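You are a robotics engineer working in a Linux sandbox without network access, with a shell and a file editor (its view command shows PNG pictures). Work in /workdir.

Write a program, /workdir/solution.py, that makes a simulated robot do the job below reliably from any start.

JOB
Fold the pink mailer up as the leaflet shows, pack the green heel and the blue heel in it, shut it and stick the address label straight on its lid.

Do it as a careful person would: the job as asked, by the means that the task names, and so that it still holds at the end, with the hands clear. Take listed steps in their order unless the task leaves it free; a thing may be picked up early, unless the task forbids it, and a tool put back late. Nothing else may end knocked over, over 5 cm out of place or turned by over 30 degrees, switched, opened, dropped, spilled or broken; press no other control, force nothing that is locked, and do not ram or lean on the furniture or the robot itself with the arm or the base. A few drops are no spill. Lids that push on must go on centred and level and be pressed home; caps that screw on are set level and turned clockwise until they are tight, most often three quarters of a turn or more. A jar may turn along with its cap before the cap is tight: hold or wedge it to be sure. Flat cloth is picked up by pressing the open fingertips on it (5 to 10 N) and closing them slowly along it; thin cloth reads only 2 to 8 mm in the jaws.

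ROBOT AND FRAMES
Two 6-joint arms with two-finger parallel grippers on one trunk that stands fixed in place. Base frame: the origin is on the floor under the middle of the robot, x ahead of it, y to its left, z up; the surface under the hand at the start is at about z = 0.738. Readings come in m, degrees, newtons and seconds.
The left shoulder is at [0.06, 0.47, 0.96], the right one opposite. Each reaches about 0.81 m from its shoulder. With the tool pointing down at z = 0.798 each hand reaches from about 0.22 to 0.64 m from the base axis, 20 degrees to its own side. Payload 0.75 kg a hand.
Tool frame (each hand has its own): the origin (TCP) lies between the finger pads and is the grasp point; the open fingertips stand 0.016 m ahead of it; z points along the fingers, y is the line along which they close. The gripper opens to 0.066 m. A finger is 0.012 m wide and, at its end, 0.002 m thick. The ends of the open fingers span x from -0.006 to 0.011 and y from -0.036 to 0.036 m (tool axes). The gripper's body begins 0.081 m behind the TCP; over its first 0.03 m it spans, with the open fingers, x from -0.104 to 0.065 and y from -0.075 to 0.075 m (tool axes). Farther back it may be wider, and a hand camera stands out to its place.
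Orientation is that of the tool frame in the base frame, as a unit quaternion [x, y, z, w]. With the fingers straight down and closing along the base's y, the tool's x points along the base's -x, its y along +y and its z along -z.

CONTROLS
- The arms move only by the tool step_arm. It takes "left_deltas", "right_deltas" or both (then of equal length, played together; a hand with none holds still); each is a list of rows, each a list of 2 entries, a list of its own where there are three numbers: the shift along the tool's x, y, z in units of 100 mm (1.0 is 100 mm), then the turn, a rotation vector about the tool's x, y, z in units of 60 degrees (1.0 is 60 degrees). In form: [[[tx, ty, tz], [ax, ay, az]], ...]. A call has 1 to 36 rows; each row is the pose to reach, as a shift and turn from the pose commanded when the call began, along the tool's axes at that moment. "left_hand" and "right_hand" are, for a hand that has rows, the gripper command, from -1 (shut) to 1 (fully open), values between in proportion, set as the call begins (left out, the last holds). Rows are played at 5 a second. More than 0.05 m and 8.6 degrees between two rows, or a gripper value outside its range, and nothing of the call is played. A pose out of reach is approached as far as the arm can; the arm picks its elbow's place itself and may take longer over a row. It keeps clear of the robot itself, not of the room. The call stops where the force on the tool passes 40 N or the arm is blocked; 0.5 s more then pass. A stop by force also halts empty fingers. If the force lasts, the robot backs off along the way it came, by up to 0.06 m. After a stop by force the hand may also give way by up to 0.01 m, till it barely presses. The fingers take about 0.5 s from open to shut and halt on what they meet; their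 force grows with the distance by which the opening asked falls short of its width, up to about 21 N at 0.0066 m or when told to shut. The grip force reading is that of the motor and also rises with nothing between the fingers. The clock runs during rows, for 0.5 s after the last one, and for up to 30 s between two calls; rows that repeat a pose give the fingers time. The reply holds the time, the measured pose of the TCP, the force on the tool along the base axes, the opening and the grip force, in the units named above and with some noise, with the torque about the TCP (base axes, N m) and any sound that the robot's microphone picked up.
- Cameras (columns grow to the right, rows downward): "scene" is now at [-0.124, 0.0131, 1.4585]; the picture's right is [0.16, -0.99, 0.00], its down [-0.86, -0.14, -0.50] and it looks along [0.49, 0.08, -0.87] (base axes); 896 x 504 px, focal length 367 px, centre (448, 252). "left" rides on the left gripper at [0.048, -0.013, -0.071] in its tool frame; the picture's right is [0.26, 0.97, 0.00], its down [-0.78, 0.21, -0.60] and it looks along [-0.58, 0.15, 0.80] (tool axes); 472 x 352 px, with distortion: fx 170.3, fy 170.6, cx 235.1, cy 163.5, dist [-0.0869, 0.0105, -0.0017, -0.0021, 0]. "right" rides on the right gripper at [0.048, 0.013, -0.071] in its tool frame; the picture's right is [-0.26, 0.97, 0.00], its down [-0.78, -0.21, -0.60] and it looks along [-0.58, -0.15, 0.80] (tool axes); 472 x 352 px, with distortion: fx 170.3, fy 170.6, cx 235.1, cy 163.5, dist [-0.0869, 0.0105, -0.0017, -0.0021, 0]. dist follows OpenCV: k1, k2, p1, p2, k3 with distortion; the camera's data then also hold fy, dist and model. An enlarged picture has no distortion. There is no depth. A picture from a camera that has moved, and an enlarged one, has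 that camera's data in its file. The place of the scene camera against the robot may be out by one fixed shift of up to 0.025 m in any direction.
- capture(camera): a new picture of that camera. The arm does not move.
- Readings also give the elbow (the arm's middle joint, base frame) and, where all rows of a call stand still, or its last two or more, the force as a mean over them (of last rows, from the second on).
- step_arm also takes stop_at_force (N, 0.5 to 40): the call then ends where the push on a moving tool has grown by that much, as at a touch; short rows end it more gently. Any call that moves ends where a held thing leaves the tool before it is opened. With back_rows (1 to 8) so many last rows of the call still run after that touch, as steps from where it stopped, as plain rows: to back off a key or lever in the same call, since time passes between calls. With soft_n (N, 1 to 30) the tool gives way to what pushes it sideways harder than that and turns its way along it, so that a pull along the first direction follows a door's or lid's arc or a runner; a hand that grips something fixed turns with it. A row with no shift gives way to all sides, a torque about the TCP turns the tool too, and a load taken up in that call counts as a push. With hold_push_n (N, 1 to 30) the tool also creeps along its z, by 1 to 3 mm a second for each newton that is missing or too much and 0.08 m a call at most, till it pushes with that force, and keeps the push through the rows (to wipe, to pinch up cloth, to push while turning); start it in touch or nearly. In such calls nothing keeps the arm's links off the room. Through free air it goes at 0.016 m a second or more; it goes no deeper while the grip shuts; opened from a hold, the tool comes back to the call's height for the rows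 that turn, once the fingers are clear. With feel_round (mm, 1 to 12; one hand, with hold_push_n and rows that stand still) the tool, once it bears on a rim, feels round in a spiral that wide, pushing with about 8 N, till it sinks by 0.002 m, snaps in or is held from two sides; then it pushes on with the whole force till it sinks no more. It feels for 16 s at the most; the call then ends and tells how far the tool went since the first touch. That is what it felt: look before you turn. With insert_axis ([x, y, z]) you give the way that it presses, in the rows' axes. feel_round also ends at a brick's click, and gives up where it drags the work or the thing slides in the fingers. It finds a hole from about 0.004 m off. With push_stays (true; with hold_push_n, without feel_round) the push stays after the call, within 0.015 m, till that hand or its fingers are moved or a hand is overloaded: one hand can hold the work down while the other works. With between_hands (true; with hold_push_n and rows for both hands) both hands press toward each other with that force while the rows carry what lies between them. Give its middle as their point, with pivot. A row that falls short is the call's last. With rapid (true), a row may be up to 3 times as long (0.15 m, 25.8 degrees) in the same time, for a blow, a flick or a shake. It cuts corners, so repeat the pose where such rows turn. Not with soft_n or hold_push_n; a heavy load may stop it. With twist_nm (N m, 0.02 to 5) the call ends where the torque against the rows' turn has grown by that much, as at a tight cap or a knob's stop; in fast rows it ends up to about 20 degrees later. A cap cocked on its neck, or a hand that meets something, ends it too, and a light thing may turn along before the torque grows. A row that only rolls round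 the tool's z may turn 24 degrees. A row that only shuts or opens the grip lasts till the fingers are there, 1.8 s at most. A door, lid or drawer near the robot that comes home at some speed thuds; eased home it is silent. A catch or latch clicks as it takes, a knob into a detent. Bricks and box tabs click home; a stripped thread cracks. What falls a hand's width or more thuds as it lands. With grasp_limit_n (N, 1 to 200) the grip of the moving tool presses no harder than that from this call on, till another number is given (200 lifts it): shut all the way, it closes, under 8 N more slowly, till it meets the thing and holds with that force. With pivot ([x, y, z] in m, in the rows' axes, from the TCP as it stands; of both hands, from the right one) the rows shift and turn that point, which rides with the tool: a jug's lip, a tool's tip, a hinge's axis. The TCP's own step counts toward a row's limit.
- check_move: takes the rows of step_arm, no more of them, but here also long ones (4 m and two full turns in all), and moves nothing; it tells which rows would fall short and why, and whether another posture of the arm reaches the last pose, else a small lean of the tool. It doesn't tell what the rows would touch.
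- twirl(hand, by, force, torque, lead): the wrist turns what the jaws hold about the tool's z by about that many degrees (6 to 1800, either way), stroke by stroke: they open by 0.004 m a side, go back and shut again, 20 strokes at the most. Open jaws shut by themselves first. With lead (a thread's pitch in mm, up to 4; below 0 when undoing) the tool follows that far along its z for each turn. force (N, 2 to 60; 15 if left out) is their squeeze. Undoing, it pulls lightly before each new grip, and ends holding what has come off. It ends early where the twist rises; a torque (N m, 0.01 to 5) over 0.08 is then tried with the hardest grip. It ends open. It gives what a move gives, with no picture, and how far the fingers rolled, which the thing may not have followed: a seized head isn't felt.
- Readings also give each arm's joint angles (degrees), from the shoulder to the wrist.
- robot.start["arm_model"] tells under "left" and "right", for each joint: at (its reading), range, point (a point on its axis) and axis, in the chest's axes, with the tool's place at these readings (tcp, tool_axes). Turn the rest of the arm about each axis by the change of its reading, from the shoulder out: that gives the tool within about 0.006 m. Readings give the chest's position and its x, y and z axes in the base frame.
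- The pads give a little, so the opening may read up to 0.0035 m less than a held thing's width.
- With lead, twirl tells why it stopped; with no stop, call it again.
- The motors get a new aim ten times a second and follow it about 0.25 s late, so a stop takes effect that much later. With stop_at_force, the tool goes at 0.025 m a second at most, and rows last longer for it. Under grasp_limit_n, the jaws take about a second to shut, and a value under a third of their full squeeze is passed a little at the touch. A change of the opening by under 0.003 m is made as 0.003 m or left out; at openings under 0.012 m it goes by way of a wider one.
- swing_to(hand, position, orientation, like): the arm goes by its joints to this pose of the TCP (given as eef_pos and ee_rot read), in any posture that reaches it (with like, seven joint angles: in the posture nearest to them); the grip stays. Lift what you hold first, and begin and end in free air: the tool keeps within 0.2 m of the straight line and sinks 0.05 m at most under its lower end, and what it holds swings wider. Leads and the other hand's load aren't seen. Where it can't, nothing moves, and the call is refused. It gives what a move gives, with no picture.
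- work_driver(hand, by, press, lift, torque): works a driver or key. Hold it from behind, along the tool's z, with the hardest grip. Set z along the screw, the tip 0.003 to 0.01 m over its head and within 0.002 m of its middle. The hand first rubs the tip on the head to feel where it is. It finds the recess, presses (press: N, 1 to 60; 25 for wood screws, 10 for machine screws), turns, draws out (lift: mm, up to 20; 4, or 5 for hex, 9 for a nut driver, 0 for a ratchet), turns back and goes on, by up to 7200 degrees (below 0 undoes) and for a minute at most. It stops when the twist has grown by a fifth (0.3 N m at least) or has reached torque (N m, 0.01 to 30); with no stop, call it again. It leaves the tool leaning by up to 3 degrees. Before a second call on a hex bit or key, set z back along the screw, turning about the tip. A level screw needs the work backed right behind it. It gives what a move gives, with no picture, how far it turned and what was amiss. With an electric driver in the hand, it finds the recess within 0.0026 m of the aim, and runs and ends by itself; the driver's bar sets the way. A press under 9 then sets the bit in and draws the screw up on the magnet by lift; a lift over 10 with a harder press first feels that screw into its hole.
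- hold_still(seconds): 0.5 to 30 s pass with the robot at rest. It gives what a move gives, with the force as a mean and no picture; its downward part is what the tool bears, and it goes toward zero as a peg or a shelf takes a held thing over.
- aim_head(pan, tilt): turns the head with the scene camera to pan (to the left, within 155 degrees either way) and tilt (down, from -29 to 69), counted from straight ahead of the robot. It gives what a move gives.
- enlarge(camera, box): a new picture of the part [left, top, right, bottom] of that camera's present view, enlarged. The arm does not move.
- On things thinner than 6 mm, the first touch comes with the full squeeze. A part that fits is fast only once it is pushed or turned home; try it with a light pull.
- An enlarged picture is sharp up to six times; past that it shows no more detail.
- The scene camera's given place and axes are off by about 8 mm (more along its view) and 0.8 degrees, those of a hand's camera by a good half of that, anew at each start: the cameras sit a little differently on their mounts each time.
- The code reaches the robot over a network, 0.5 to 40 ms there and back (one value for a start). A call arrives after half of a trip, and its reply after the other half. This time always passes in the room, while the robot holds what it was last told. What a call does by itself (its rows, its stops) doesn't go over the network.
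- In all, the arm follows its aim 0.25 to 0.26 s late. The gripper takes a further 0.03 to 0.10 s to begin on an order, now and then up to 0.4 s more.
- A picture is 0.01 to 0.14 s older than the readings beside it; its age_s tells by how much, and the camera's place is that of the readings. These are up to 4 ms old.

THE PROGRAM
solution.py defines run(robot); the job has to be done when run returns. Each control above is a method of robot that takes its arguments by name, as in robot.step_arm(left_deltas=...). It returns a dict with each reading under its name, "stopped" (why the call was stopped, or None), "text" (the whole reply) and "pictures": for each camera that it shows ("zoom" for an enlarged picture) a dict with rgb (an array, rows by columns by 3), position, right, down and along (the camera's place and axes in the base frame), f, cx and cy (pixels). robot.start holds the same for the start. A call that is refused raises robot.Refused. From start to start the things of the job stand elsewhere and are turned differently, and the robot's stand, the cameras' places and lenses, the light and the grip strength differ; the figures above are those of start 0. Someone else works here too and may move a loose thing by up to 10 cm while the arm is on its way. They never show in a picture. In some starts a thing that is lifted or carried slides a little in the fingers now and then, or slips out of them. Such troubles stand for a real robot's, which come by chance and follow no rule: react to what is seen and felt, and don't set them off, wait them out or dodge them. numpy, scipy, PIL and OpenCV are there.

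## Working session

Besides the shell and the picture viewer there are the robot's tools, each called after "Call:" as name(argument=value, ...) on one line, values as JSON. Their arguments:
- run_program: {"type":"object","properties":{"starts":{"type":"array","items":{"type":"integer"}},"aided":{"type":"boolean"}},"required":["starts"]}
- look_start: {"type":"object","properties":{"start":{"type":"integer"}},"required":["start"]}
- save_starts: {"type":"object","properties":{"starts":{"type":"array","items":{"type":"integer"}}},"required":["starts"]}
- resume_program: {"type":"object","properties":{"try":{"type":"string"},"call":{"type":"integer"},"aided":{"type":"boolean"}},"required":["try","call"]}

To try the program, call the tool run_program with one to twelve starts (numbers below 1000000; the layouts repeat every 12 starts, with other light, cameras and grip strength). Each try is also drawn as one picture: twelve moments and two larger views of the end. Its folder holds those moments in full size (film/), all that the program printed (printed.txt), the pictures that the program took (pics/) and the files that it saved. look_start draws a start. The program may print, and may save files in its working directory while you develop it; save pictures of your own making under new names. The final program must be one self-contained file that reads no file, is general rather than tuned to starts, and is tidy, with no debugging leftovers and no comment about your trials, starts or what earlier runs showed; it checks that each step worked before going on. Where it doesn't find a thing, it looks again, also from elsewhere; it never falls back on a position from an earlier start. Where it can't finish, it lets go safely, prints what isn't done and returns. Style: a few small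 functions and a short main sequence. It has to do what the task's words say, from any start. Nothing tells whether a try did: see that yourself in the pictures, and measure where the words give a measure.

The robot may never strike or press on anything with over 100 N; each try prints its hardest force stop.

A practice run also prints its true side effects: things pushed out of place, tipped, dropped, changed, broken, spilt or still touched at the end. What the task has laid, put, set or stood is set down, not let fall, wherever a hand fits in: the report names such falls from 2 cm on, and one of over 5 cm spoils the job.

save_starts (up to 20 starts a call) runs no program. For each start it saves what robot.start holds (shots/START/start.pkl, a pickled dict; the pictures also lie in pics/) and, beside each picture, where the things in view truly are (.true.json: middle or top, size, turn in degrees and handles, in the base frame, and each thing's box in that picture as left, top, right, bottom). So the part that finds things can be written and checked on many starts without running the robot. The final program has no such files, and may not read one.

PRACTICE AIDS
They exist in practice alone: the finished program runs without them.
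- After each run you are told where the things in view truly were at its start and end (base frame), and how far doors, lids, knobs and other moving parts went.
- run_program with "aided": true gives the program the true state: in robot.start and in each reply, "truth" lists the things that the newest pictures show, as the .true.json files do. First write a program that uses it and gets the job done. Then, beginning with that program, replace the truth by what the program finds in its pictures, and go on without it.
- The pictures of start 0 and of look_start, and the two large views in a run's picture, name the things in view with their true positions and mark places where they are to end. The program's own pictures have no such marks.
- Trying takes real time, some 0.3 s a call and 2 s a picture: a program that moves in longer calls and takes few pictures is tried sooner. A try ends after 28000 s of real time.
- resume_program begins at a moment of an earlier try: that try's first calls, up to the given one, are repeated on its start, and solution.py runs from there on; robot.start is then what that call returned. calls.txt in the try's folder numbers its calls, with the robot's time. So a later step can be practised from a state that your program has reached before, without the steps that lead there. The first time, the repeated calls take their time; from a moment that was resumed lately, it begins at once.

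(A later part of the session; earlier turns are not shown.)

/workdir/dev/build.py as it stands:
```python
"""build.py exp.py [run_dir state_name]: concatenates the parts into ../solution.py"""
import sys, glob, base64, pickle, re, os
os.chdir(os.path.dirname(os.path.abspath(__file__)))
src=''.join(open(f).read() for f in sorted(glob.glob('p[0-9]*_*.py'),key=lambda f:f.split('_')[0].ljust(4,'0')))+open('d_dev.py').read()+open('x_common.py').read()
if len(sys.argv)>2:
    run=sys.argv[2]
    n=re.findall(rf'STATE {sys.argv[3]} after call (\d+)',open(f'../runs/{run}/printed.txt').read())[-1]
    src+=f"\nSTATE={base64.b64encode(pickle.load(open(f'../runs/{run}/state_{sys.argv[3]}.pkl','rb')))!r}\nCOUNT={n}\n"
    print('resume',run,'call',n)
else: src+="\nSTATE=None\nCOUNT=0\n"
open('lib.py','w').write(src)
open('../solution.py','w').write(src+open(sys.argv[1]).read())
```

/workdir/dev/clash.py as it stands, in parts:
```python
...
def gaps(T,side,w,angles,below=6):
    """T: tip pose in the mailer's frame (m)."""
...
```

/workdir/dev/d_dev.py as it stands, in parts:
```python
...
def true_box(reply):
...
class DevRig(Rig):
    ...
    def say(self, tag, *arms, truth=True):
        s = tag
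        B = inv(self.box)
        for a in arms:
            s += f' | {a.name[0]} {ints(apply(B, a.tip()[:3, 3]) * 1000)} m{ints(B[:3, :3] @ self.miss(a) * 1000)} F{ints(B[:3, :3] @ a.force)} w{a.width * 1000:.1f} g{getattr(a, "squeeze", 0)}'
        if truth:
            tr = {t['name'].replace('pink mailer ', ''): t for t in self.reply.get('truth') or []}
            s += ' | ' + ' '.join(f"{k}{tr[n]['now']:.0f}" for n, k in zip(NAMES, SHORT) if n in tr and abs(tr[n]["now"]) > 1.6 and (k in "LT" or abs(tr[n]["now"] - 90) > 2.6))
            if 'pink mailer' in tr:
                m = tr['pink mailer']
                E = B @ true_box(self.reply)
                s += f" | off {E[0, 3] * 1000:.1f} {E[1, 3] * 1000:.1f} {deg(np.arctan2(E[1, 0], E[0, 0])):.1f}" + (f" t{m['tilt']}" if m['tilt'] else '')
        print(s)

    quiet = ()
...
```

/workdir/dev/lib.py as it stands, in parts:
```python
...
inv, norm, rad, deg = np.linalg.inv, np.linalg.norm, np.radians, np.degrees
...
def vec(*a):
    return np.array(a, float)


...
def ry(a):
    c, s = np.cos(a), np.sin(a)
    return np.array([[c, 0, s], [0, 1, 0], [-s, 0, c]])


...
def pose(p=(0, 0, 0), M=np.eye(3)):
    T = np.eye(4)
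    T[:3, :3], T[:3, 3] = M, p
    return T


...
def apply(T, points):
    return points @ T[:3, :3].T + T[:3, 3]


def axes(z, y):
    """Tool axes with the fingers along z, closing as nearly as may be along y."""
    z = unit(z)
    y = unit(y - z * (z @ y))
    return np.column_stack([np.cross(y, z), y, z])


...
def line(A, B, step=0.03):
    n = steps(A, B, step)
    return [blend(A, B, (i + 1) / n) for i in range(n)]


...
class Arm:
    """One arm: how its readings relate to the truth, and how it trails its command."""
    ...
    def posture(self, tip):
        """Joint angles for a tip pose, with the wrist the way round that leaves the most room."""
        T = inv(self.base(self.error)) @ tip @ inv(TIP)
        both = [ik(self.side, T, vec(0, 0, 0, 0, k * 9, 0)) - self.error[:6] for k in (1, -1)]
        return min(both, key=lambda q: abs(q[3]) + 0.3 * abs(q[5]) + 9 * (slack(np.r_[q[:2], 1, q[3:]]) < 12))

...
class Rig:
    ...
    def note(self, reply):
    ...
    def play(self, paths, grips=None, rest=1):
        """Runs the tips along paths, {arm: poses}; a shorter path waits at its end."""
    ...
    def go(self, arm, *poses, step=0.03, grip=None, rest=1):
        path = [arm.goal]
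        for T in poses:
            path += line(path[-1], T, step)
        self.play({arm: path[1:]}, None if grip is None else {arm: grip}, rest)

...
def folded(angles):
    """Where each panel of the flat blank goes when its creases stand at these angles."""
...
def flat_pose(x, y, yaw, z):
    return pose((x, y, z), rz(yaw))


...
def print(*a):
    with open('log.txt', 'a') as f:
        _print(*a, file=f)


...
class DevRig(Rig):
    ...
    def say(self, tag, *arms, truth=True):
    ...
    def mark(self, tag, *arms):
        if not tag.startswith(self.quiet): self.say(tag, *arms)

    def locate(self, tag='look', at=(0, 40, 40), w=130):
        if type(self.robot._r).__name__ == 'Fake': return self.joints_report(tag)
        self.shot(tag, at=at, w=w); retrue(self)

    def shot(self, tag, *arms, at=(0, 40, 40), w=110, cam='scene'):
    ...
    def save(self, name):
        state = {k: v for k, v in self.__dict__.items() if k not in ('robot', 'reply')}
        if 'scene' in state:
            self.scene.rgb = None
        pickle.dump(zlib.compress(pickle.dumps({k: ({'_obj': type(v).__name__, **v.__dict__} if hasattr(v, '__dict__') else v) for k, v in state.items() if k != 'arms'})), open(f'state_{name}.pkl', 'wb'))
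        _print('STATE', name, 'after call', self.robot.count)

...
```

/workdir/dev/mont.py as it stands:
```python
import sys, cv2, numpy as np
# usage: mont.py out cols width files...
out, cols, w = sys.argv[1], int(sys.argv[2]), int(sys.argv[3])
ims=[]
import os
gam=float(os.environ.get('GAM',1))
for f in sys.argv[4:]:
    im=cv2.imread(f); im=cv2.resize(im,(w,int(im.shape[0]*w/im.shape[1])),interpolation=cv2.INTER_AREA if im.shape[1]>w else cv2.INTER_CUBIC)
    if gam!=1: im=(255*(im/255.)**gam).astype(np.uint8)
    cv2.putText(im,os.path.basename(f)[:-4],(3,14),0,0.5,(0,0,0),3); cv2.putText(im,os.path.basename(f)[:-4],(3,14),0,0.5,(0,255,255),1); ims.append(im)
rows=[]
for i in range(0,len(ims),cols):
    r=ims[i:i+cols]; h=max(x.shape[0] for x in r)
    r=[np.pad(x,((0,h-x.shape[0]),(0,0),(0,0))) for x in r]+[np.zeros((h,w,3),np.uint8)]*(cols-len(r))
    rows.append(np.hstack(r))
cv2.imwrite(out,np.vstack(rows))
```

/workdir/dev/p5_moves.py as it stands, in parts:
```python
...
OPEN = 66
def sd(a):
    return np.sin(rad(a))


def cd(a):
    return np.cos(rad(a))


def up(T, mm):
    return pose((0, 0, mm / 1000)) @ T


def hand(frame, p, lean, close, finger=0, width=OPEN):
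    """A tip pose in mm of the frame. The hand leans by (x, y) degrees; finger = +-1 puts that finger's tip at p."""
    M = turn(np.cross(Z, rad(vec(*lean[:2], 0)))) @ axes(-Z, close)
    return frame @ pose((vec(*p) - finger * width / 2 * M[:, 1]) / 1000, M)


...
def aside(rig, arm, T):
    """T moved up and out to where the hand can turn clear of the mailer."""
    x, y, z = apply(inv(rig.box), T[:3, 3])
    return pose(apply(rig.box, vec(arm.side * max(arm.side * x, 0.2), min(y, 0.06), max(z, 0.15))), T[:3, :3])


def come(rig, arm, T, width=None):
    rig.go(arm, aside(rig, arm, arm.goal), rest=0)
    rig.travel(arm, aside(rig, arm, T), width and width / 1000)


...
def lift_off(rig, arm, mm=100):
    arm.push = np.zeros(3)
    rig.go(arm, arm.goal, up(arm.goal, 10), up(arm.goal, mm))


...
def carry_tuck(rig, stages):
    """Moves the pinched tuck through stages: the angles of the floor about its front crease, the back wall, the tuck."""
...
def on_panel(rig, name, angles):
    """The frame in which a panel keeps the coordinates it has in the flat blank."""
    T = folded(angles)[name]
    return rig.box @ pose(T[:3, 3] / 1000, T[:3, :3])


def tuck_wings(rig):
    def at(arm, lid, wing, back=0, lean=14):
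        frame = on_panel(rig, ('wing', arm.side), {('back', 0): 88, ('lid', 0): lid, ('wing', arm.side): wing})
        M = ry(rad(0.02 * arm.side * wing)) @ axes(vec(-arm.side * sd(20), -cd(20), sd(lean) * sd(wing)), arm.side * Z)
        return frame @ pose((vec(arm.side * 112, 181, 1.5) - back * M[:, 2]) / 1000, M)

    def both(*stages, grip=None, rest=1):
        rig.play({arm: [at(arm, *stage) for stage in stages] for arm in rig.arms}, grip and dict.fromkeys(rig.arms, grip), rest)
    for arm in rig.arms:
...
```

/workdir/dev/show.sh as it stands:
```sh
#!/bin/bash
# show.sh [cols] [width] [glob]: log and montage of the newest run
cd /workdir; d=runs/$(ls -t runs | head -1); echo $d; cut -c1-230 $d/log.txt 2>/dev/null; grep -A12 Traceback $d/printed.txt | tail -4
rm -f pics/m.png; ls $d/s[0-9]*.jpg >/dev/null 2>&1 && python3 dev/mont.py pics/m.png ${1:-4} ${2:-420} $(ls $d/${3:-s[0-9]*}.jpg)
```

View /workdir/pics/m.png

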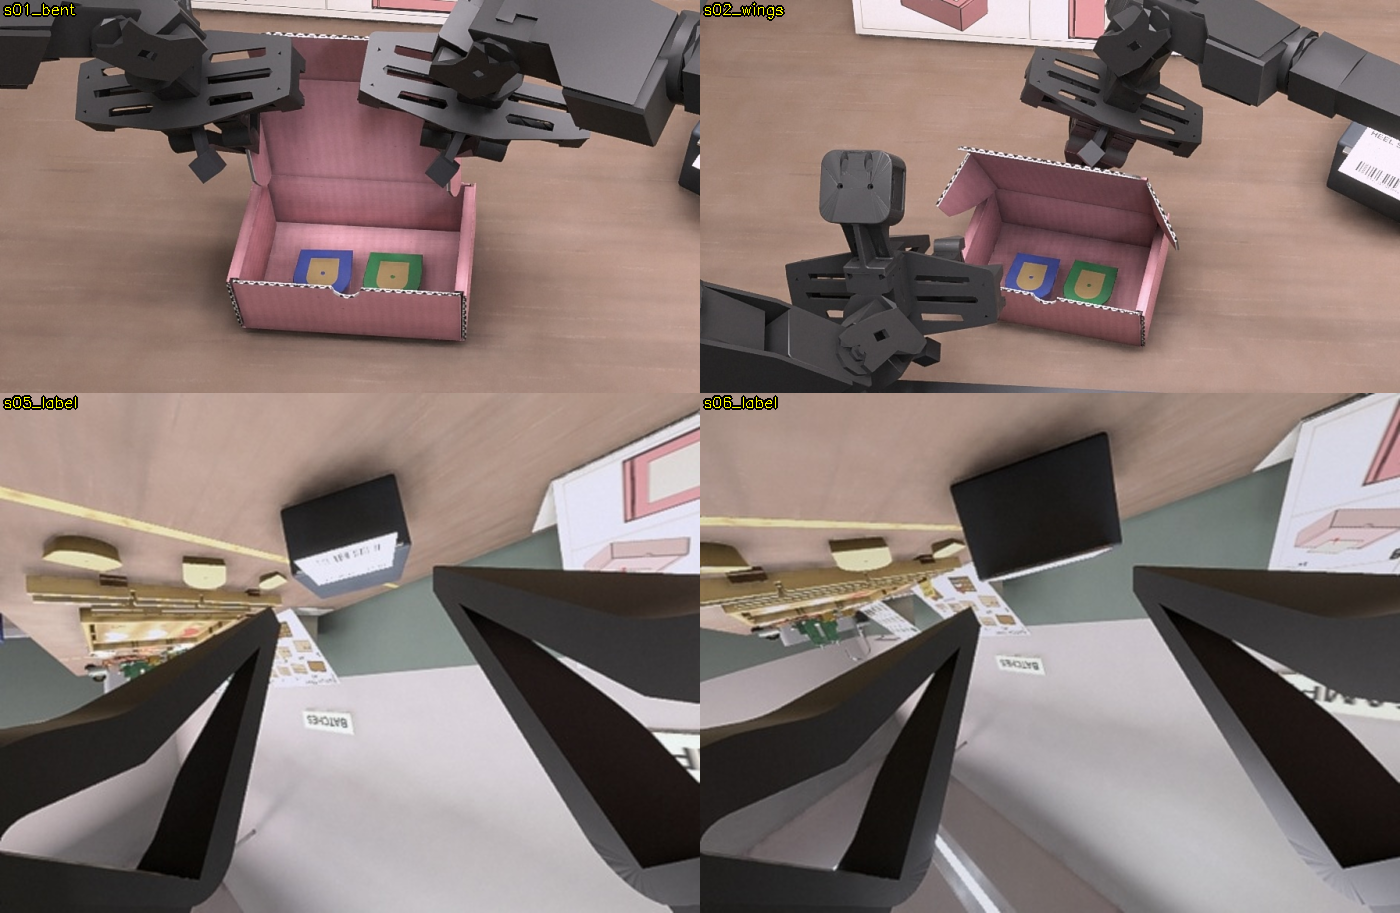

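```bash
cd /workdir/dev
python3 - <<'E'
s=open('p5_moves.py').read()
i=s.index('def tuck_wings(rig):')
s=s[:i]+'''def wing_pose(rig, side, lid, wing, back=0):
    frame = on_panel(rig, ('wing', side), {('back', 0): 88, ('lid', 0): lid, ('wing', side): wing})
    ahead = np.interp(lid, (10, 58), (20, 2))
    M = ry(rad(0.02 * side * wing)) @ axes(vec(-side * sd(ahead), -cd(ahead), sd(14) * sd(wing)), side * Z)
    return frame @ pose((vec(side * 109, 183, 1.5) - back * M[:, 2]) / 1000, M)


def tuck_wings(rig):
    def both(*stages, grip=None, rest=1):
        rig.play({arm: [wing_pose(rig, arm.side, *stage) for stage in stages] for arm in rig.arms}, grip and dict.fromkeys(rig.arms, grip), rest)
    for arm in rig.arms:
        come(rig, arm, wing_pose(rig, arm.side, 0, 0, 50), 40)
        rig.go(arm, wing_pose(rig, arm.side, 0, 0, 50))
    both(*[(0, 0, back) for back in (35, 20, 10, 0)])
    both((0, 0), grip=1e-9, rest=3)
    rig.mark('wings', *rig.arms)
    both(*[(0, wing) for wing in range(5, 51, 5)], rest=0)
    for arm in rig.arms:
        arm.push = -4 * arm.side * rig.box[:3, 0]
    both(*[(0, wing) for wing in range(53, 99, 5)])
    rig.mark('bent', *rig.arms)
    for arm in rig.arms:
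        arm.push[2] = -5
    for lids in (range(3, 19, 3), range(22, 39, 4), range(42, 59, 4)):
        both(*[(lid, 98) for lid in lids])
        rig.mark('lid', *rig.arms)
    rig.shot('carried')
    for arm in rig.arms:
        arm.push = np.zeros(3)
    both((58, 90), (58, 90), grip=0.016, rest=2)
    rig.mark('opened', *rig.arms)
    both(*[(58, 90, back) for back in (10, 25, 40)])
    rig.mark('back', *rig.arms)
    rig.play({arm: line(arm.goal, pose(arm.side * 0.06 * rig.box[:3, 0]) @ arm.goal, 0.015) for arm in rig.arms})
    rig.mark('free', *rig.arms)


def shut_lid(rig):
    left, right = rig.arms

    def at(y, z, width=OPEN):
        return hand(rig.box, (12, y, z), (25, 0), Y, -1, width)
    stop = hand(rig.box, (-5, 64, 45), (-35, 12), -Y)
    come(rig, left, stop, 1e-6)
    rig.go(left, pose(0.02 * rig.box[:3, 1]) @ up(stop, 80), pose(0.02 * rig.box[:3, 1]) @ stop, stop)
    come(rig, right, at(-55, 185), OPEN)
    rig.go(right, at(-55, 185))
    rig.shot('ready', *rig.arms)
    for way in ([(-60, 150), (-66, 130)], [(-64, 112), (-56, 98)], [(-48, 92), (-39, 90)]):
        rig.go(right, *[at(*p) for p in way], step=0.007)
        rig.mark('tuck', *rig.arms)
    rig.shot('bent')
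    rig.go(right, at(-39, 92, 40), grip=0.04, step=0.004)
    rig.mark('narrow', right)
    right.push = -5 * Z
    for p in ((-41, 85), (-46, 77), (-54, 70)):
        rig.go(right, at(*p, 40), step=0.004)
        rig.mark('close', right)
    rig.shot('tucked')
    rig.go(right, at(-42, 70, 0), grip=0, step=0.004)
    rig.mark('tips', right)
    right.push = -10 * Z
    rig.go(right, at(-42, 64, 0), step=0.003, rest=3)
    rig.mark('shut', right)
    lift_off(rig, right)
    rig.mark('up', right)
    lift_off(rig, left)
'''
open('p5_moves.py','w').write(s)
E
cat > e22.py <<'E'

@guarded
def run(rig, L, R):
    rig.quiet = ('wings',)
    tuck_wings(rig); rig.locate('wings'); rig.save('q')
    shut_lid(rig); rig.go(R, aside(rig, R, R.goal)); rig.locate('shut'); rig.save('s')
E
python3 build.py e22.py 055_start3 p; python3 dry.py 10
cat > t4.py <<'E'
from clash import *
class G: box=np.eye(4)
base={('front',0):90,('back',0):88}
for s in (-1,1): base.update({(k,s):90 for k in ('front ear','back ear','outer','top','inner','wing')})
for lid,ang,back,w in ((0,0,0,4),(30,30,0,4),(58,58,0,4),(58,58,0,16),(58,48,0,16),(58,48,25,16),(58,48,40,16),(58,58,40,16)):
    print(lid,ang,back,w,gaps(wing_pose(G,1,lid,90,back),1,w,{**base,('lid',0):ang,('tuck',0):17}))
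for l in (35,45): print('stop',gaps(hand(G.box,(-5,64,45),(-35,12),-Y),-1,0,{**base,('lid',0):l,('tuck',0):17},15))
E
python3 t4.py
```

```text
resume 055_start3 call 378
# wings l q3>102 |q4|<121 q5 22..67 q6 -120..171 q2<20
# wings r q3>59 |q4|<84 q5 46..72 q6 -121..141 q2<46
# shut l q3>87 |q4|<124 q5 38..75 q6 76..171 q2<40
# shut r q3>47 |q4|<84 q5 43..65 q6 131..153 q2<51
STATE q after call 395
STATE s after call 416
dry ok, s 73.4
0 0 0 4 f+1/wingr -2@z144; f-1/wingr 0@z133
30 30 0 4 f+1/tuck 6@z194; f+1/wingr -2@z115; f-1/wingr 0@z110
58 58 0 4 f+1/tuck -12@z149; f+1/wingr -2@z97; f-1/topr 6@z70; f-1/wingr 0@z78
58 58 0 16 f+1/tuck -17@z149; f+1/wingr 4@z93; f-1/topr 5@z69
58 48 0 16 f+1/wingr 3@z82; f-1/topr 5@z69
58 48 25 16 f+1/wingr 6@z92
58 48 40 16 
58 58 40 16 f+1/tuck 3@z133
stop f+1/back -3@z62; f+1/lid -4@z62; f+1/wingl 11@z91; f-1/back 7@z42; f-1/lid 11@z60; rail/lid -5@z130; rail/tuck 11@z147; rail/wingl -5@z133
stop f+1/back -3@z62; f+1/lid -4@z62; f+1/wingl 14@z87; f-1/back 7@z42; f-1/lid 11@z60; rail/lid 8@z125; rail/wingl 8@z125
```

```bash
cd /workdir/dev; cat > t4.py <<'E'
from clash import *
class G: box=np.eye(4)
base={('front',0):90,('back',0):88}
for s in (-1,1): base.update({(k,s):90 for k in ('front ear','back ear','outer','top','inner','wing')})
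def wp(rig, side, lid, wing, ahead,lean):
    frame = on_panel(rig, ('wing', side), {('back', 0): 88, ('lid', 0): lid, ('wing', side): wing})
    M = axes(vec(-side * sd(ahead), -cd(ahead), sd(lean) * sd(wing)), side * Z)
    return frame @ pose((vec(side * 109, 183, 1.5)) / 1000, M)
A=Arm('left');B=Arm('right')
for ahead,lean in ((8,14),(12,14),(2,22),(8,20)):
    T=wp(G,1,58,90,ahead,lean)
    print(ahead,lean,[gaps(T,1,w,{**base,('lid',0):58,('tuck',0):17},3) for w in (4,12)])
    for bx in (.35,.39):
        W=flat_pose(bx,.12,-np.pi/2,.738)
        print('   ',bx,deg(A.posture(W@wp(G,-1,58,98,ahead,lean))).round(),deg(B.posture(W@T)).round(),(W@T@vec(0,0,-.216,1))[:3]*1000)
for l in (35,45): print('stop',gaps(hand(G.box,(-5,61,45),(-35,20),-Y),-1,0,{**base,('lid',0):l,('tuck',0):17},15))
E
python3 t4.py
```

```text
8 14 ['f+1/tuck 1@z132; f+1/wingr -2@z92; f-1/wingr 0@z78', 'f+1/tuck 1@z133; f+1/wingr 2@z93']
    0.35 [ 71.  28. 142.  62. -61.   4.] [ 80.  47.  89.  91. -55. -44.] [143.4  -7.8 904.1]
    0.39 [ 62.  29. 139.  54. -59.   3.] [ 75.  48.  86.  89. -51. -46.] [183.4  -7.8 904.1]
12 14 ['f+1/wingr -2@z91; f-1/wingr 0@z78', 'f+1/wingr 2@z92']
    0.35 [ 72.  31. 142.  62. -67.   5.] [ 80.  49.  89.  88. -58. -42.] [137.5  -7.8 890.7]
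    0.39 [ 64.  32. 138.  55. -64.   4.] [ 76.  50.  86.  85. -55. -43.] [177.5  -7.8 890.7]
2 22 ['f+1/tuck -3@z135; f+1/wingr -6@z97; f-1/wingr 0@z78', 'f+1/tuck -6@z137; f+1/wingr -1@z96']
    0.35 [ 65.  24. 147.  46. -56.  12.] [ 77.  42.  95.  86. -44. -39.] [160.6 -32.8 919.3]
    0.39 [ 56.  25. 143.  38. -53.  11.] [ 72.  43.  92.  84. -41. -41.] [200.6 -32.8 919.3]
8 20 ['f+1/tuck 2@z129; f+1/wingr -4@z94; f-1/wingr 0@z78', 'f+1/tuck 2@z132; f+1/wingr -0@z93']
    0.35 [ 68.  28. 145.  52. -64.  10.] [ 79.  45.  94.  83. -51. -37.] [148.4 -26.9 901.7]
    0.39 [ 60.  29. 142.  44. -61.   9.] [ 74.  46.  91.  81. -47. -39.] [188.4 -26.9 901.7]
stop f+1/back -3@z63; f+1/lid -3@z63; f+1/wingl 14@z85; f-1/back 4@z42; f-1/lid 10@z59; rail/lid 8@z134; rail/wingl 9@z134
stop f+1/back -3@z63; f+1/lid -3@z63; f-1/back 4@z42; f-1/lid 11@z59
```

```bash
cd /workdir/dev; sed -i 's/(10, 58), (20, 2))/(10, 58), (20, 11))/; s/sd(14) \* sd(wing))/sd(15) * sd(wing))/; s/grip=0.016, rest=2/grip=0.014, rest=2/; s/(-5, 64, 45), (-35, 12)/(-5, 64, 45), (-35, 20)/' p5_moves.py; python3 build.py e22.py 055_start3 p; python3 dry.py 10
```

```text
resume 055_start3 call 378
# wings l q3>102 |q4|<120 q5 22..67 q6 -120..171 q2<25
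# wings r q3>59 |q4|<93 q5 46..72 q6 -121..150 q2<50
# shut l q3>80 |q4|<126 q5 56..83 q6 80..171 q2<45
# shut r q3>47 |q4|<93 q5 43..65 q6 131..153 q2<51
STATE q after call 395
STATE s after call 416
dry ok, s 73.8
```

Call:
resume_program(try="055_start3", call=378, aided=true)

```text
start 3: the program ran to its end; ended at 693 s after 18 calls; force stops 0; side effects: none; picture: runs/057_start3/film.png
truly, at the start (base frame, m): pink mailer middle [0.337, 0.037, 0.745], turned -104.0 degrees; green heel middle [0.36, 0.385, 0.753], turned -7.0 degrees; pink mailer inside top [0.341, 0.036, 0.747], turned -104.0 degrees; blue heel middle [0.531, 0.244, 0.753], turned 15.0 degrees; address label middle [0.428, -0.192, 0.819], turned -121.0 degrees; pink mailer right outer wall middle [0.308, -0.078, 0.745], turned to -0.0 degrees (shut 90.0, open 0.0); pink mailer right back ear middle [0.391, -0.089, 0.745], turned to 0.0 degrees (shut 90.0, open 0.0); pink mailer right wall top middle [0.3, -0.111, 0.745], turned to 0.0 degrees (shut 90.0, open 0.0); pink mailer back wall middle [0.419, 0.016, 0.745], turned to -0.0 degrees (shut 90.0, open 0.0); pink mailer right inner wall middle [0.292, -0.143, 0.745], turned to 0.0 degrees (shut 90.0, open 0.0); pink mailer right front ear middle [0.23, -0.048, 0.745], turned to -0.0 degrees (shut 90.0, open 0.0); pink mailer right lid wing middle [0.476, -0.101, 0.745], turned to 0.0 degrees (shut 90.0, open 0.0); pink mailer front wall middle [0.256, 0.058, 0.745], turned to 0.0 degrees (shut 90.0, open 0.0); pink mailer lid middle [0.5, -0.004, 0.745], turned to -0.0 degrees (shut 90.0, open 0.0); label feeder middle [0.469, -0.217, 0.781], turned -121.0 degrees; pink mailer left back ear middle [0.445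, 0.122, 0.745], turned to 0.0 degrees (shut 90.0, open 0.0)
truly, at the end (base frame, m): pink mailer middle [0.345, 0.124, 0.745], turned -96.0 degrees; green heel middle [0.333, 0.099, 0.756], turned 176.0 degrees; pink mailer inside top [0.349, 0.124, 0.747], turned -96.0 degrees; blue heel middle [0.337, 0.156, 0.756], turned -179.0 degrees; address label middle [0.428, -0.192, 0.819], turned -121.0 degrees; pink mailer right wall top middle [0.336, 0.039, 0.806], turned to 89.3 degrees (shut 90.0, open 0.0); pink mailer right lid wing middle [0.346, 0.044, 0.842], turned to 83.9 degrees (shut 90.0, open 0.0); pink mailer right front ear middle [0.306, 0.042, 0.774], turned to 89.5 degrees (shut 90.0, open 0.0); pink mailer right outer wall middle [0.336, 0.036, 0.776], turned to 89.5 degrees (shut 90.0, open 0.0); pink mailer right inner wall middle [0.337, 0.043, 0.776], turned to 90.0 degrees (shut 90.0, open 0.0); pink mailer left wall top middle [0.353, 0.209, 0.806], turned to 88.1 degrees (shut 90.0, open 0.0); pink mailer left lid wing middle [0.361, 0.203, 0.842], turned to 82.6 degrees (shut 90.0, open 0.0); pink mailer left outer wall middle [0.353, 0.212, 0.776], turned to 89.5 degrees (shut 90.0, open 0.0); pink mailer left inner wall middle [0.353, 0.205, 0.777], turned to 91.3 degrees (shut 90.0, open 0.0); pink mailer right back ear middle [0.366, 0.036, 0.774], turned to 89.5 degrees (shut 90.0, open 0.0); pink mailer front wall middle [0.291, 0.129, 0.775], turned to 89.9 degrees (shut 90.0, open 0.0)
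truly, parts that move: pink mailer right outer wall turns from 90 (shut) to 0 (open) degrees: -0 at the start, -0 to 89.5 on the way, 89.5 at the end; pink mailer right back ear turns from 90 (shut) to 0 (open) degrees: 0 at the start, 0 to 89.5 on the way, 89.5 at the end; pink mailer right wall top turns from 90 (shut) to 0 (open) degrees: 0 at the start, 0 to 89.3 on the way, 89.3 at the end; pink mailer back wall turns from 90 (shut) to 0 (open) degrees: -0 at the start, -0 to -0 on the way, -0 at the end; pink mailer right inner wall turns from 90 (shut) to 0 (open) degrees: 0 at the start, 0 to 90.1 on the way, 90 at the end; pink mailer right front ear turns from 90 (shut) to 0 (open) degrees: -0 at the start, -0 to 89.5 on the way, 89.5 at the end; pink mailer right lid wing turns from 90 (shut) to 0 (open) degrees: 0 at the start, 0 to 96.6 on the way, 83.9 at the end; pink mailer front wall turns from 90 (shut) to 0 (open) degrees: 0 at the start, 0 to 89.9 on the way, 89.9 at the end
```

```bash
cd /workdir; dev/show.sh 3 520
```

```text
runs/057_start3
bent | l (-73,29,133) m(0,2,2) F(-8,-3,3) w4.6 g31.7 | r (74,32,135) m(1,5,3) F(14,-5,2) w4.6 g31.7 | L-2 T17 lw95 rw94 | off -1.8 -6.9 -0.5 t4
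lid | l (-73,9,124) m(0,2,5) F(-7,-2,13) w4.6 g31.8 | r (73,10,126) m(1,3,7) F(-3,2,6) w4.8 g32.1 | L12 T17 lw97 rw94 | off -2.6 -6.0 -1.2 t2
lid | l (-74,-7,99) m(-1,2,1) F(-2,3,8) w4.1 g32.1 | r (72,-8,103) m(-1,1,5) F(3,-2,9) w4.8 g31.8 | L40 lw96 rw95 | off -2.6 -6.0 -1.2 t7
lid | l (-76,-17,73) m(-4,1,-1) F(-10,-3,9) w3.0 g32.2 | r (71,-18,79) m(-2,-1,5) F(12,-3,9) w5.1 g32.4 | lw93 rw97 | off -2.0 -4.0 -0.5 t5
carried | lw93 rw97 | off -2.0 -4.0 -0.5 t5
opened | l (-76,-17,74) m(1,1,0) F(4,1,-3) w13.8 g0.0 | r (78,-17,72) m(1,1,-2) F(-6,1,-4) w14.0 g0.1 | lw83 rw84 | off 0.1 -4.3 -4.9
back | l (-88,-53,89) m(-1,1,0) F(3,1,-5) w13.8 g0.1 | r (88,-53,87) m(1,0,-2) F(-6,2,-4) w14.0 g0.2 | lw83 rw84 | off 0.1 -4.3 -4.9
   ! right hand out of reach, approached as far as the arm can: row 3 (row 3: the arm would meet the robot's body; short by 0.015 m and 0.0 degrees)
FAILED a pose was out of reach
failed | l (-132,-52,89) m(16,1,0) F(4,0,-6) w13.8 g0.0 | r (117,-53,88) m(-30,1,-1) F(-6,0,-4) w14.0 g0.0 | lw83 rw84 | off 0.1 -4.3 -4.9
```

View /workdir/pics/m.png

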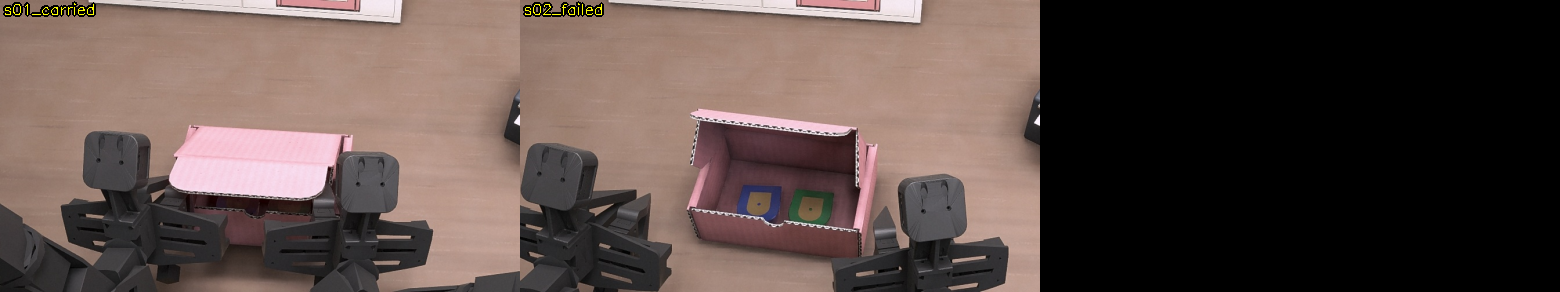

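```bash
cd /workdir/dev
python3 - <<'E'
s=open('p5_moves.py').read()
i=s.index("    rig.shot('carried')")
s=s[:i]+'''    both(*[(lid, 94) for lid in range(54, 33, -4)], rest=0)
    for arm in rig.arms:
        arm.push = np.zeros(3)
    both((34, 86), (34, 86), grip=0.018, rest=2)
    rig.mark('opened', *rig.arms)
    both(*[(34, 86, back) for back in (10, 25, 40)])
    rig.mark('back', *rig.arms)
    rig.play({arm: line(arm.goal, pose(arm.side * 0.06 * rig.box[:3, 0]) @ arm.goal, 0.015) for arm in rig.arms})
    rig.mark('free', *rig.arms)


def shut_lid(rig):
    left, right = rig.arms

    def at(y, z, width=OPEN):
        return hand(rig.box, (12, y, z), (25, 0), Y, -1, width)
    stop = hand(rig.box, (-5, 60, 45), (-35, 24), -Y)
    come(rig, left, stop, 1e-6)
    rig.go(left, pose(0.02 * rig.box[:3, 1]) @ up(stop, 80), pose(0.02 * rig.box[:3, 1]) @ stop, stop)
    come(rig, right, at(-22, 215), OPEN)
    rig.go(right, at(-22, 215))
    rig.shot('ready', *rig.arms)
    for way in ([(-28, 184), (-51, 153)], [(-63, 121)], [(-58, 99)], [(-48, 89), (-41, 84)]):
        rig.go(right, *[at(*p) for p in way], step=0.007)
        rig.mark('tuck', *rig.arms)
    rig.shot('bent')
    right.push = -7 * Z
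    for p in ((-45, 79), (-51, 73), (-55, 68)):
        rig.go(right, at(*p), step=0.003)
        rig.mark('close', right)
    rig.shot('tucked')
    rig.go(right, at(-42, 70, 0), grip=0, step=0.006)
    rig.mark('tips', right)
    right.push = -12 * Z
    rig.go(right, at(-42, 65, 0), step=0.003, rest=3)
    rig.mark('shut', right)
    lift_off(rig, right)
    rig.mark('up', right)
    lift_off(rig, left)
'''
open('p5_moves.py','w').write(s)
s=open('d_dev.py').read()
s=s.replace("""            if 'pink mailer' in tr:
                m = tr['pink mailer']
""","""            if 'pink mailer' in tr:
                m = tr['pink mailer']
                if 'lid' not in tr and 'right lid wing' in tr:
                    w = tr['right lid wing']; c = apply(inv(true_box(self.reply)), vec(*w['centre'])) * 1000
                    s += f" L~{deg(np.arctan2(55 - c[1], c[2] - 62.8) - np.arctan2(23.2 * np.sin(rad(w['now'])), 53)):.0f}"
""")
open('d_dev.py','w').write(s)
E
sed -i "s/rig.quiet = ('wings',)/rig.quiet = ('wings', 'bent', 'back')/" e22.py
python3 build.py e22.py 055_start3 p; python3 dry.py 10
```

```text
resume 055_start3 call 378
# wings l q3>102 |q4|<119 q5 22..67 q6 -120..171 q2<25
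# wings r q3>59 |q4|<89 q5 40..72 q6 -121..145 q2<50
# shut l q3>77 |q4|<113 q5 13..87 q6 81..139 q2<47
# shut r q3>29 |q4|<71 q5 38..77 q6 119..153 q2<52
STATE q after call 395
STATE s after call 416
dry ok, s 75.0
```

Call:
resume_program(try="055_start3", call=378, aided=true)

```text
start 3: the program ran to its end; ended at 735 s after 40 calls; force stops 0; side effects: none; picture: runs/058_start3/film.png
truly, at the start (base frame, m): pink mailer middle [0.337, 0.037, 0.745], turned -104.0 degrees; green heel middle [0.36, 0.385, 0.753], turned -7.0 degrees; pink mailer inside top [0.341, 0.036, 0.747], turned -104.0 degrees; blue heel middle [0.531, 0.244, 0.753], turned 15.0 degrees; address label middle [0.428, -0.192, 0.819], turned -121.0 degrees; pink mailer right outer wall middle [0.308, -0.078, 0.745], turned to -0.0 degrees (shut 90.0, open 0.0); pink mailer right back ear middle [0.391, -0.089, 0.745], turned to 0.0 degrees (shut 90.0, open 0.0); pink mailer right wall top middle [0.3, -0.111, 0.745], turned to 0.0 degrees (shut 90.0, open 0.0); pink mailer back wall middle [0.419, 0.016, 0.745], turned to -0.0 degrees (shut 90.0, open 0.0); pink mailer right inner wall middle [0.292, -0.143, 0.745], turned to 0.0 degrees (shut 90.0, open 0.0); pink mailer right front ear middle [0.23, -0.048, 0.745], turned to -0.0 degrees (shut 90.0, open 0.0); pink mailer right lid wing middle [0.476, -0.101, 0.745], turned to 0.0 degrees (shut 90.0, open 0.0); pink mailer front wall middle [0.256, 0.058, 0.745], turned to 0.0 degrees (shut 90.0, open 0.0); pink mailer lid middle [0.5, -0.004, 0.745], turned to -0.0 degrees (shut 90.0, open 0.0); label feeder middle [0.469, -0.217, 0.781], turned -121.0 degrees; pink mailer left back ear middle [0.445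, 0.122, 0.745], turned to 0.0 degrees (shut 90.0, open 0.0)
truly, at the end (base frame, m): pink mailer middle [0.342, 0.118, 0.745], turned -92.0 degrees; address label middle [0.428, -0.192, 0.819], turned -121.0 degrees; pink mailer lid middle [0.346, 0.118, 0.826], turned to 66.8 degrees (shut 90.0, open 0.0); pink mailer back wall middle [0.395, 0.116, 0.776], turned to 91.2 degrees (shut 90.0, open 0.0); pink mailer left lid wing middle [0.339, 0.195, 0.805], turned to 88.4 degrees (shut 90.0, open 0.0); pink mailer left wall top middle [0.344, 0.203, 0.806], turned to 88.0 degrees (shut 90.0, open 0.0); pink mailer tuck flap middle [0.271, 0.12, 0.851], turned to 10.6 degrees (shut 90.0, open 0.0); pink mailer right lid wing middle [0.335, 0.04, 0.805], turned to 88.4 degrees (shut 90.0, open 0.0); pink mailer right wall top middle [0.339, 0.033, 0.806], turned to 89.2 degrees (shut 90.0, open 0.0); pink mailer left outer wall middle [0.344, 0.206, 0.776], turned to 89.5 degrees (shut 90.0, open 0.0); pink mailer right back ear middle [0.369, 0.032, 0.774], turned to 89.5 degrees (shut 90.0, open 0.0); pink mailer right inner wall middle [0.339, 0.036, 0.776], turned to 90.1 degrees (shut 90.0, open 0.0); pink mailer front wall middle [0.288, 0.119, 0.775], turned to 89.7 degrees (shut 90.0, open 0.0); pink mailer right outer wall middle [0.339, 0.029, 0.776], turned to 89.5 degrees (shut 90.0, open 0.0); pink mailer right front ear middle [0.309, 0.034, 0.775], turned to 89.5 degrees (shut 90.0, open 0.0); label feeder middle [0.469, -0.217, 0.781], turned -121.0 degrees
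truly, parts that move: pink mailer right outer wall turns from 90 (shut) to 0 (open) degrees: -0 at the start, -0 to 89.5 on the way, 89.5 at the end; pink mailer right back ear turns from 90 (shut) to 0 (open) degrees: 0 at the start, 0 to 89.5 on the way, 89.5 at the end; pink mailer right wall top turns from 90 (shut) to 0 (open) degrees: 0 at the start, 0 to 89.2 on the way, 89.2 at the end; pink mailer back wall turns from 90 (shut) to 0 (open) degrees: -0 at the start, -0 to 91.3 on the way, 91.2 at the end; pink mailer right inner wall turns from 90 (shut) to 0 (open) degrees: 0 at the start, 0 to 90.1 on the way, 90.1 at the end; pink mailer right front ear turns from 90 (shut) to 0 (open) degrees: -0 at the start, -0 to 89.5 on the way, 89.5 at the end; pink mailer right lid wing turns from 90 (shut) to 0 (open) degrees: 0 at the start, 0 to 96.8 on the way, 88.4 at the end; pink mailer front wall turns from 90 (shut) to 0 (open) degrees: 0 at the start, 0 to 90.2 on the way, 89.7 at the end
STATE q after call 396
STATE s after call 418
```

```bash
cd /workdir; dev/show.sh 3 520
```

```text
runs/058_start3
lid | l (-73,9,123) m(0,2,4) F(-6,-2,13) w4.6 g32.3 | r (74,11,127) m(1,4,8) F(-3,3,6) w4.8 g31.9 | L13 T17 lw96 rw94 | off -1.9 -7.4 -1.0 t3
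lid | l (-73,-7,100) m(-1,2,1) F(-2,2,8) w4.4 g31.9 | r (72,-8,104) m(0,2,5) F(4,-1,11) w4.8 g32.0 | L41 lw96 rw95 | off -1.9 -6.7 -1.0 t7
lid | l (-76,-16,74) m(-3,1,-1) F(-9,-3,8) w3.0 g31.7 | r (71,-16,80) m(-1,1,5) F(11,-4,11) w4.8 g32.7 | lw93 rw97 L~57 | off -2.0 -3.0 0.0 t5
opened | l (-79,-6,104) m(0,1,1) F(4,2,-3) w17.7 g0.1 | r (78,-7,102) m(-1,0,-2) F(-7,1,-3) w17.7 g0.2 | L31 lw86 rw86 | off 0.1 -7.3 -6.7
free | l (-151,-35,130) m(0,0,0) F(6,3,-2) w17.7 g0.0 | r (150,-34,129) m(0,1,-1) F(-6,1,-3) w17.5 g0.0 | lw85 rw85 L~31 | off 4.8 -8.9 -7.1
wings | lw85 rw85 L~31 | off 4.8 -8.9 -7.1
ready | l (-6,60,42) m(-1,0,-3) F(2,8,-3) w0.0 g25.7 | r (12,13,216) m(0,2,1) F(11,-4,-2) w66.0 g0.1 | L30 T15 lw85 | off 0.0 -0.2 -0.1
tuck | l (-6,60,42) m(-1,0,-3) F(3,8,-4) w0.0 g24.7 | r (12,-17,154) m(0,1,1) F(-12,4,0) w66.0 g0.0 | L43 T28 | off 0.0 -0.6 -0.2
tuck | l (-6,60,42) m(-1,0,-3) F(3,7,-3) w0.0 g25.0 | r (11,-31,124) m(-1,-1,3) F(0,0,4) w66.0 g0.0 | L55 T36 | off -0.0 -0.3 -0.2
tuck | l (-6,60,42) m(-1,0,-3) F(3,9,-2) w0.0 g25.2 | r (9,-31,103) m(-3,-6,4) F(-1,-2,4) w66.0 g0.0 | L61 T52 | off -1.0 1.3 0.4
tuck | l (-7,63,44) m(-2,3,-1) F(1,11,0) w0.0 g24.5 | r (5,-21,89) m(-7,-13,5) F(8,-9,3) w66.0 g0.2 | L66 T70 | off -2.4 5.4 2.5
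bent | L66 T70 | off -2.4 5.4 2.5
close | r (11,-21,72) m(-1,-9,-7) F(-3,-1,4) w66.0 g0.0 | L83 T31 | off 0.2 6.1 5.1
close | r (12,-21,68) m(0,-3,-5) F(-2,0,8) w65.8 g0.1 | L87 T19 | off 0.5 6.0 5.6
close | r (12,-21,67) m(0,1,-1) F(-1,0,10) w65.8 g0.0 | L87 T16 | off 0.5 6.0 5.6
tucked | L87 T16 | off 0.5 6.0 5.6
tips | r (13,-39,69) m(1,3,-1) F(-4,2,1) w0.0 g23.3 | L88 T12 | off 1.3 5.2 6.1 t2
shut | r (13,-37,68) m(1,5,3) F(7,1,13) w0.0 g23.2 | L88 T5 | off 1.3 5.2 6.1
up | r (11,-41,165) m(-1,1,0) F(1,0,-3) w0.0 g23.9 | L67 T11 | off 1.7 3.2 5.8
shut | L67 T11 | off 1.3 2.0 6.2
```

View /workdir/pics/m.png

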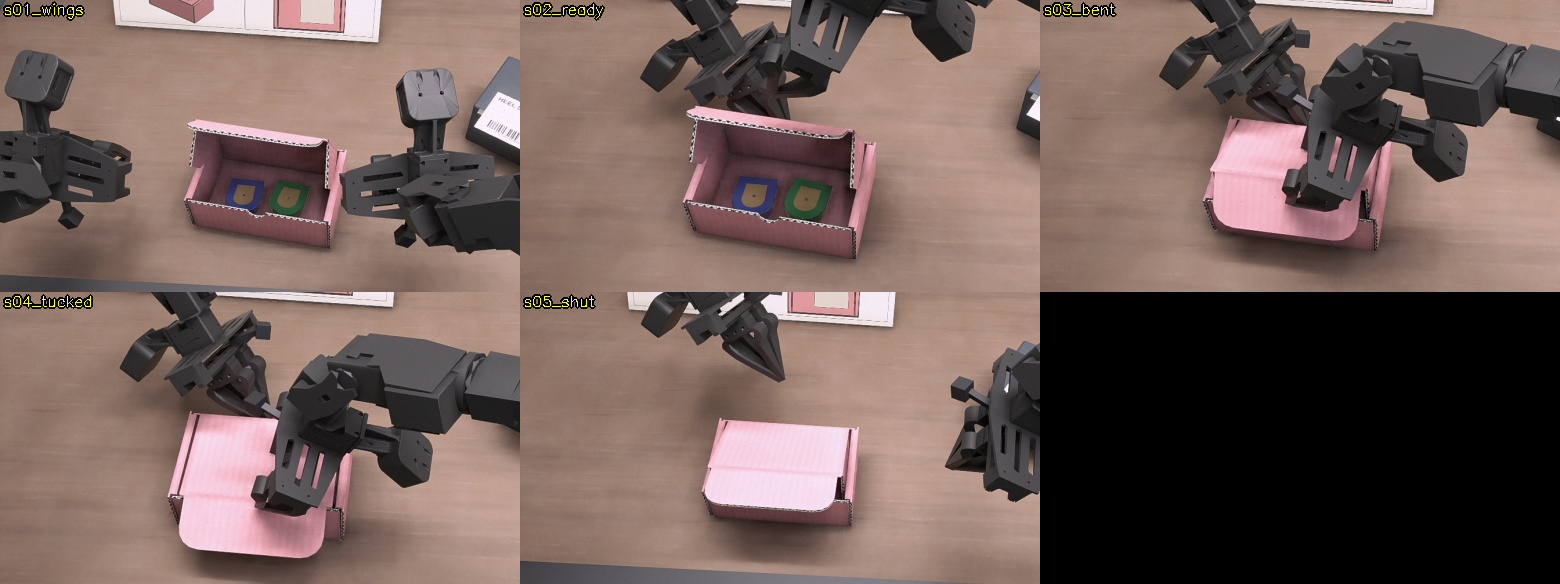

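```bash
cd /workdir/dev
python3 - <<'E'
s=open('p5_moves.py').read()
i=s.index("def shut_lid(rig):")
s=s[:i]+'''def shut_lid(rig):
    left, right = rig.arms

    def at(y, z, width=OPEN, lean=0):
        return hand(rig.box, (8, y, z), (25, lean), Y, -1, width)

    def on_tuck(lid, tuck, gap=0):
        p = apply(folded({('back', 0): 89, ('lid', 0): lid, ('tuck', 0): tuck})['tuck', 0], vec(0, 264, -2 - gap))
        return at(*p[1:], lean=-12)
    stop = hand(rig.box, (0, 58, 45), (-35, 24), -Y)
    come(rig, left, stop, 1e-6)
    rig.go(left, pose(0.02 * rig.box[:3, 1]) @ up(stop, 80), pose(0.02 * rig.box[:3, 1]) @ stop, stop)
    come(rig, right, on_tuck(31, 15, 35), OPEN)
    rig.go(right, on_tuck(31, 15, 35), on_tuck(31, 15))
    for way, push in (([(45, 28), (56, 38)], (0, -3)), ([(58, 52)], (2, -3)), ([(56, 68)], (4, -3)), ([(52, 85)], (6, -1)), ([(52, 100), (53, 118)], (7, 0))):
        right.push, left.push = rig.box[:3, 1:3] @ push, -push[0] * rig.box[:3, 1]
        path = [right.goal]
        for p in way:
            path += line(path[-1], on_tuck(*p), 0.007)
        rig.play({right: path[1:], left: [stop]})
        rig.mark('tuck', *rig.arms)
    rig.shot('bent')
    right.push[2] = -7
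    for p in ((-37, 81), (-44, 78), (-51, 73), (-55, 68)):
        rig.go(right, at(*p), step=0.003)
        rig.mark('close', right)
        right.push[:2] *= 0.4
    rig.shot('tucked')
    right.push = np.zeros(3)
    rig.go(right, at(-42, 71, 0), grip=0, step=0.006)
    rig.mark('tips', right)
    right.push = -12 * Z
    rig.go(right, at(-42, 65, 0), step=0.003, rest=3)
    rig.mark('shut', right)
    lift_off(rig, right)
    rig.mark('up', right)
    left.push = np.zeros(3)
    rig.go(left, pose(0.02 * rig.box[:3, 1]) @ stop, pose(0.02 * rig.box[:3, 1]) @ up(stop, 80))
'''
open('p5_moves.py','w').write(s)
E
cat > e23.py <<'E'

@guarded
def run(rig, L, R):
    rig.quiet = ()
    shut_lid(rig); rig.go(R, aside(rig, R, R.goal)); rig.locate('shut'); rig.save('s')
    rig.note(rig.robot.hold_still(seconds=10)); rig.say('later')
E
python3 build.py e23.py 058_start3 q; python3 dry.py 10
```

```text
resume 058_start3 call 396
# shut l q3>71 |q4|<114 q5 12..92 q6 80..139 q2<50
# shut r q3>45 |q4|<71 q5 38..64 q6 120..171 q2<49
STATE s after call 418
dry ok, s 44.2
```

Call:
resume_program(try="058_start3", call=396, aided=true)

```text
start 3: the program ran to its end; ended at 749 s after 24 calls; force stops 0; side effects: sp box front is still touched; sp box lid is still touched; sp box right side is still touched; sp box flap is still touched; picture: runs/059_start3/film.png
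truly, at the start (base frame, m): pink mailer middle [0.337, 0.037, 0.745], turned -104.0 degrees; green heel middle [0.36, 0.385, 0.753], turned -7.0 degrees; pink mailer inside top [0.341, 0.036, 0.747], turned -104.0 degrees; blue heel middle [0.531, 0.244, 0.753], turned 15.0 degrees; address label middle [0.428, -0.192, 0.819], turned -121.0 degrees; pink mailer right outer wall middle [0.308, -0.078, 0.745], turned to -0.0 degrees (shut 90.0, open 0.0); pink mailer right back ear middle [0.391, -0.089, 0.745], turned to 0.0 degrees (shut 90.0, open 0.0); pink mailer right wall top middle [0.3, -0.111, 0.745], turned to 0.0 degrees (shut 90.0, open 0.0); pink mailer back wall middle [0.419, 0.016, 0.745], turned to -0.0 degrees (shut 90.0, open 0.0); pink mailer right inner wall middle [0.292, -0.143, 0.745], turned to 0.0 degrees (shut 90.0, open 0.0); pink mailer right front ear middle [0.23, -0.048, 0.745], turned to -0.0 degrees (shut 90.0, open 0.0); pink mailer right lid wing middle [0.476, -0.101, 0.745], turned to 0.0 degrees (shut 90.0, open 0.0); pink mailer front wall middle [0.256, 0.058, 0.745], turned to 0.0 degrees (shut 90.0, open 0.0); pink mailer lid middle [0.5, -0.004, 0.745], turned to -0.0 degrees (shut 90.0, open 0.0); label feeder middle [0.469, -0.217, 0.781], turned -121.0 degrees; pink mailer left back ear middle [0.445, 0.122, 0.745], turned to 0.0 degrees (shut 90.0, open 0.0)
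truly, at the end (base frame, m): pink mailer middle [0.24, -0.063, 0.812], turned -97.0 degrees; green heel middle [0.23, -0.087, 0.823], turned 169.0 degrees; pink mailer inside top [0.244, -0.064, 0.813], turned -97.0 degrees; blue heel middle [0.229, -0.026, 0.822], turned 177.0 degrees; address label middle [0.428, -0.192, 0.819], turned -121.0 degrees; pink mailer lid middle [0.296, -0.068, 0.927], turned to -9.2 degrees (shut 90.0, open 0.0); pink mailer tuck flap middle [0.274, -0.065, 0.979], turned to 95.9 degrees (shut 90.0, open 0.0); pink mailer right lid wing middle [0.267, -0.156, 0.931], turned to 54.3 degrees (shut 90.0, open 0.0); pink mailer back wall middle [0.292, -0.069, 0.845], turned to 90.8 degrees (shut 90.0, open 0.0); pink mailer right wall top middle [0.227, -0.147, 0.874], turned to 89.0 degrees (shut 90.0, open 0.0); pink mailer left lid wing middle [0.288, 0.024, 0.928], turned to 53.5 degrees (shut 90.0, open 0.0); pink mailer right back ear middle [0.258, -0.151, 0.843], turned to 89.5 degrees (shut 90.0, open 0.0); pink mailer right inner wall middle [0.229, -0.143, 0.844], turned to 90.3 degrees (shut 90.0, open 0.0); pink mailer right outer wall middle [0.228, -0.151, 0.844], turned to 89.6 degrees (shut 90.0, open 0.0); pink mailer left wall top middle [0.247, 0.023, 0.872], turned to 87.9 degrees (shut 90.0, open 0.0); pink mailer front wall middle [0.185, -0.056, 0.839], turned to 89.9 degrees (shut 90.0, open 0.0)
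truly, parts that move: pink mailer right outer wall turns from 90 (shut) to 0 (open) degrees: -0 at the start, -0 to 89.6 on the way, 89.6 at the end; pink mailer right back ear turns from 90 (shut) to 0 (open) degrees: 0 at the start, 0 to 89.5 on the way, 89.5 at the end; pink mailer right wall top turns from 90 (shut) to 0 (open) degrees: 0 at the start, 0 to 89.3 on the way, 89 at the end; pink mailer back wall turns from 90 (shut) to 0 (open) degrees: -0 at the start, -0 to 91.3 on the way, 90.8 at the end; pink mailer right inner wall turns from 90 (shut) to 0 (open) degrees: 0 at the start, 0 to 90.3 on the way, 90.3 at the end; pink mailer right front ear turns from 90 (shut) to 0 (open) degrees: -0 at the start, -0 to 89.5 on the way, 89.5 at the end; pink mailer right lid wing turns from 90 (shut) to 0 (open) degrees: 0 at the start, 0 to 96.8 on the way, 54.3 at the end; pink mailer front wall turns from 90 (shut) to 0 (open) degrees: 0 at the start, 0 to 89.9 on the way, 89.9 at the end
STATE s after call 419
```

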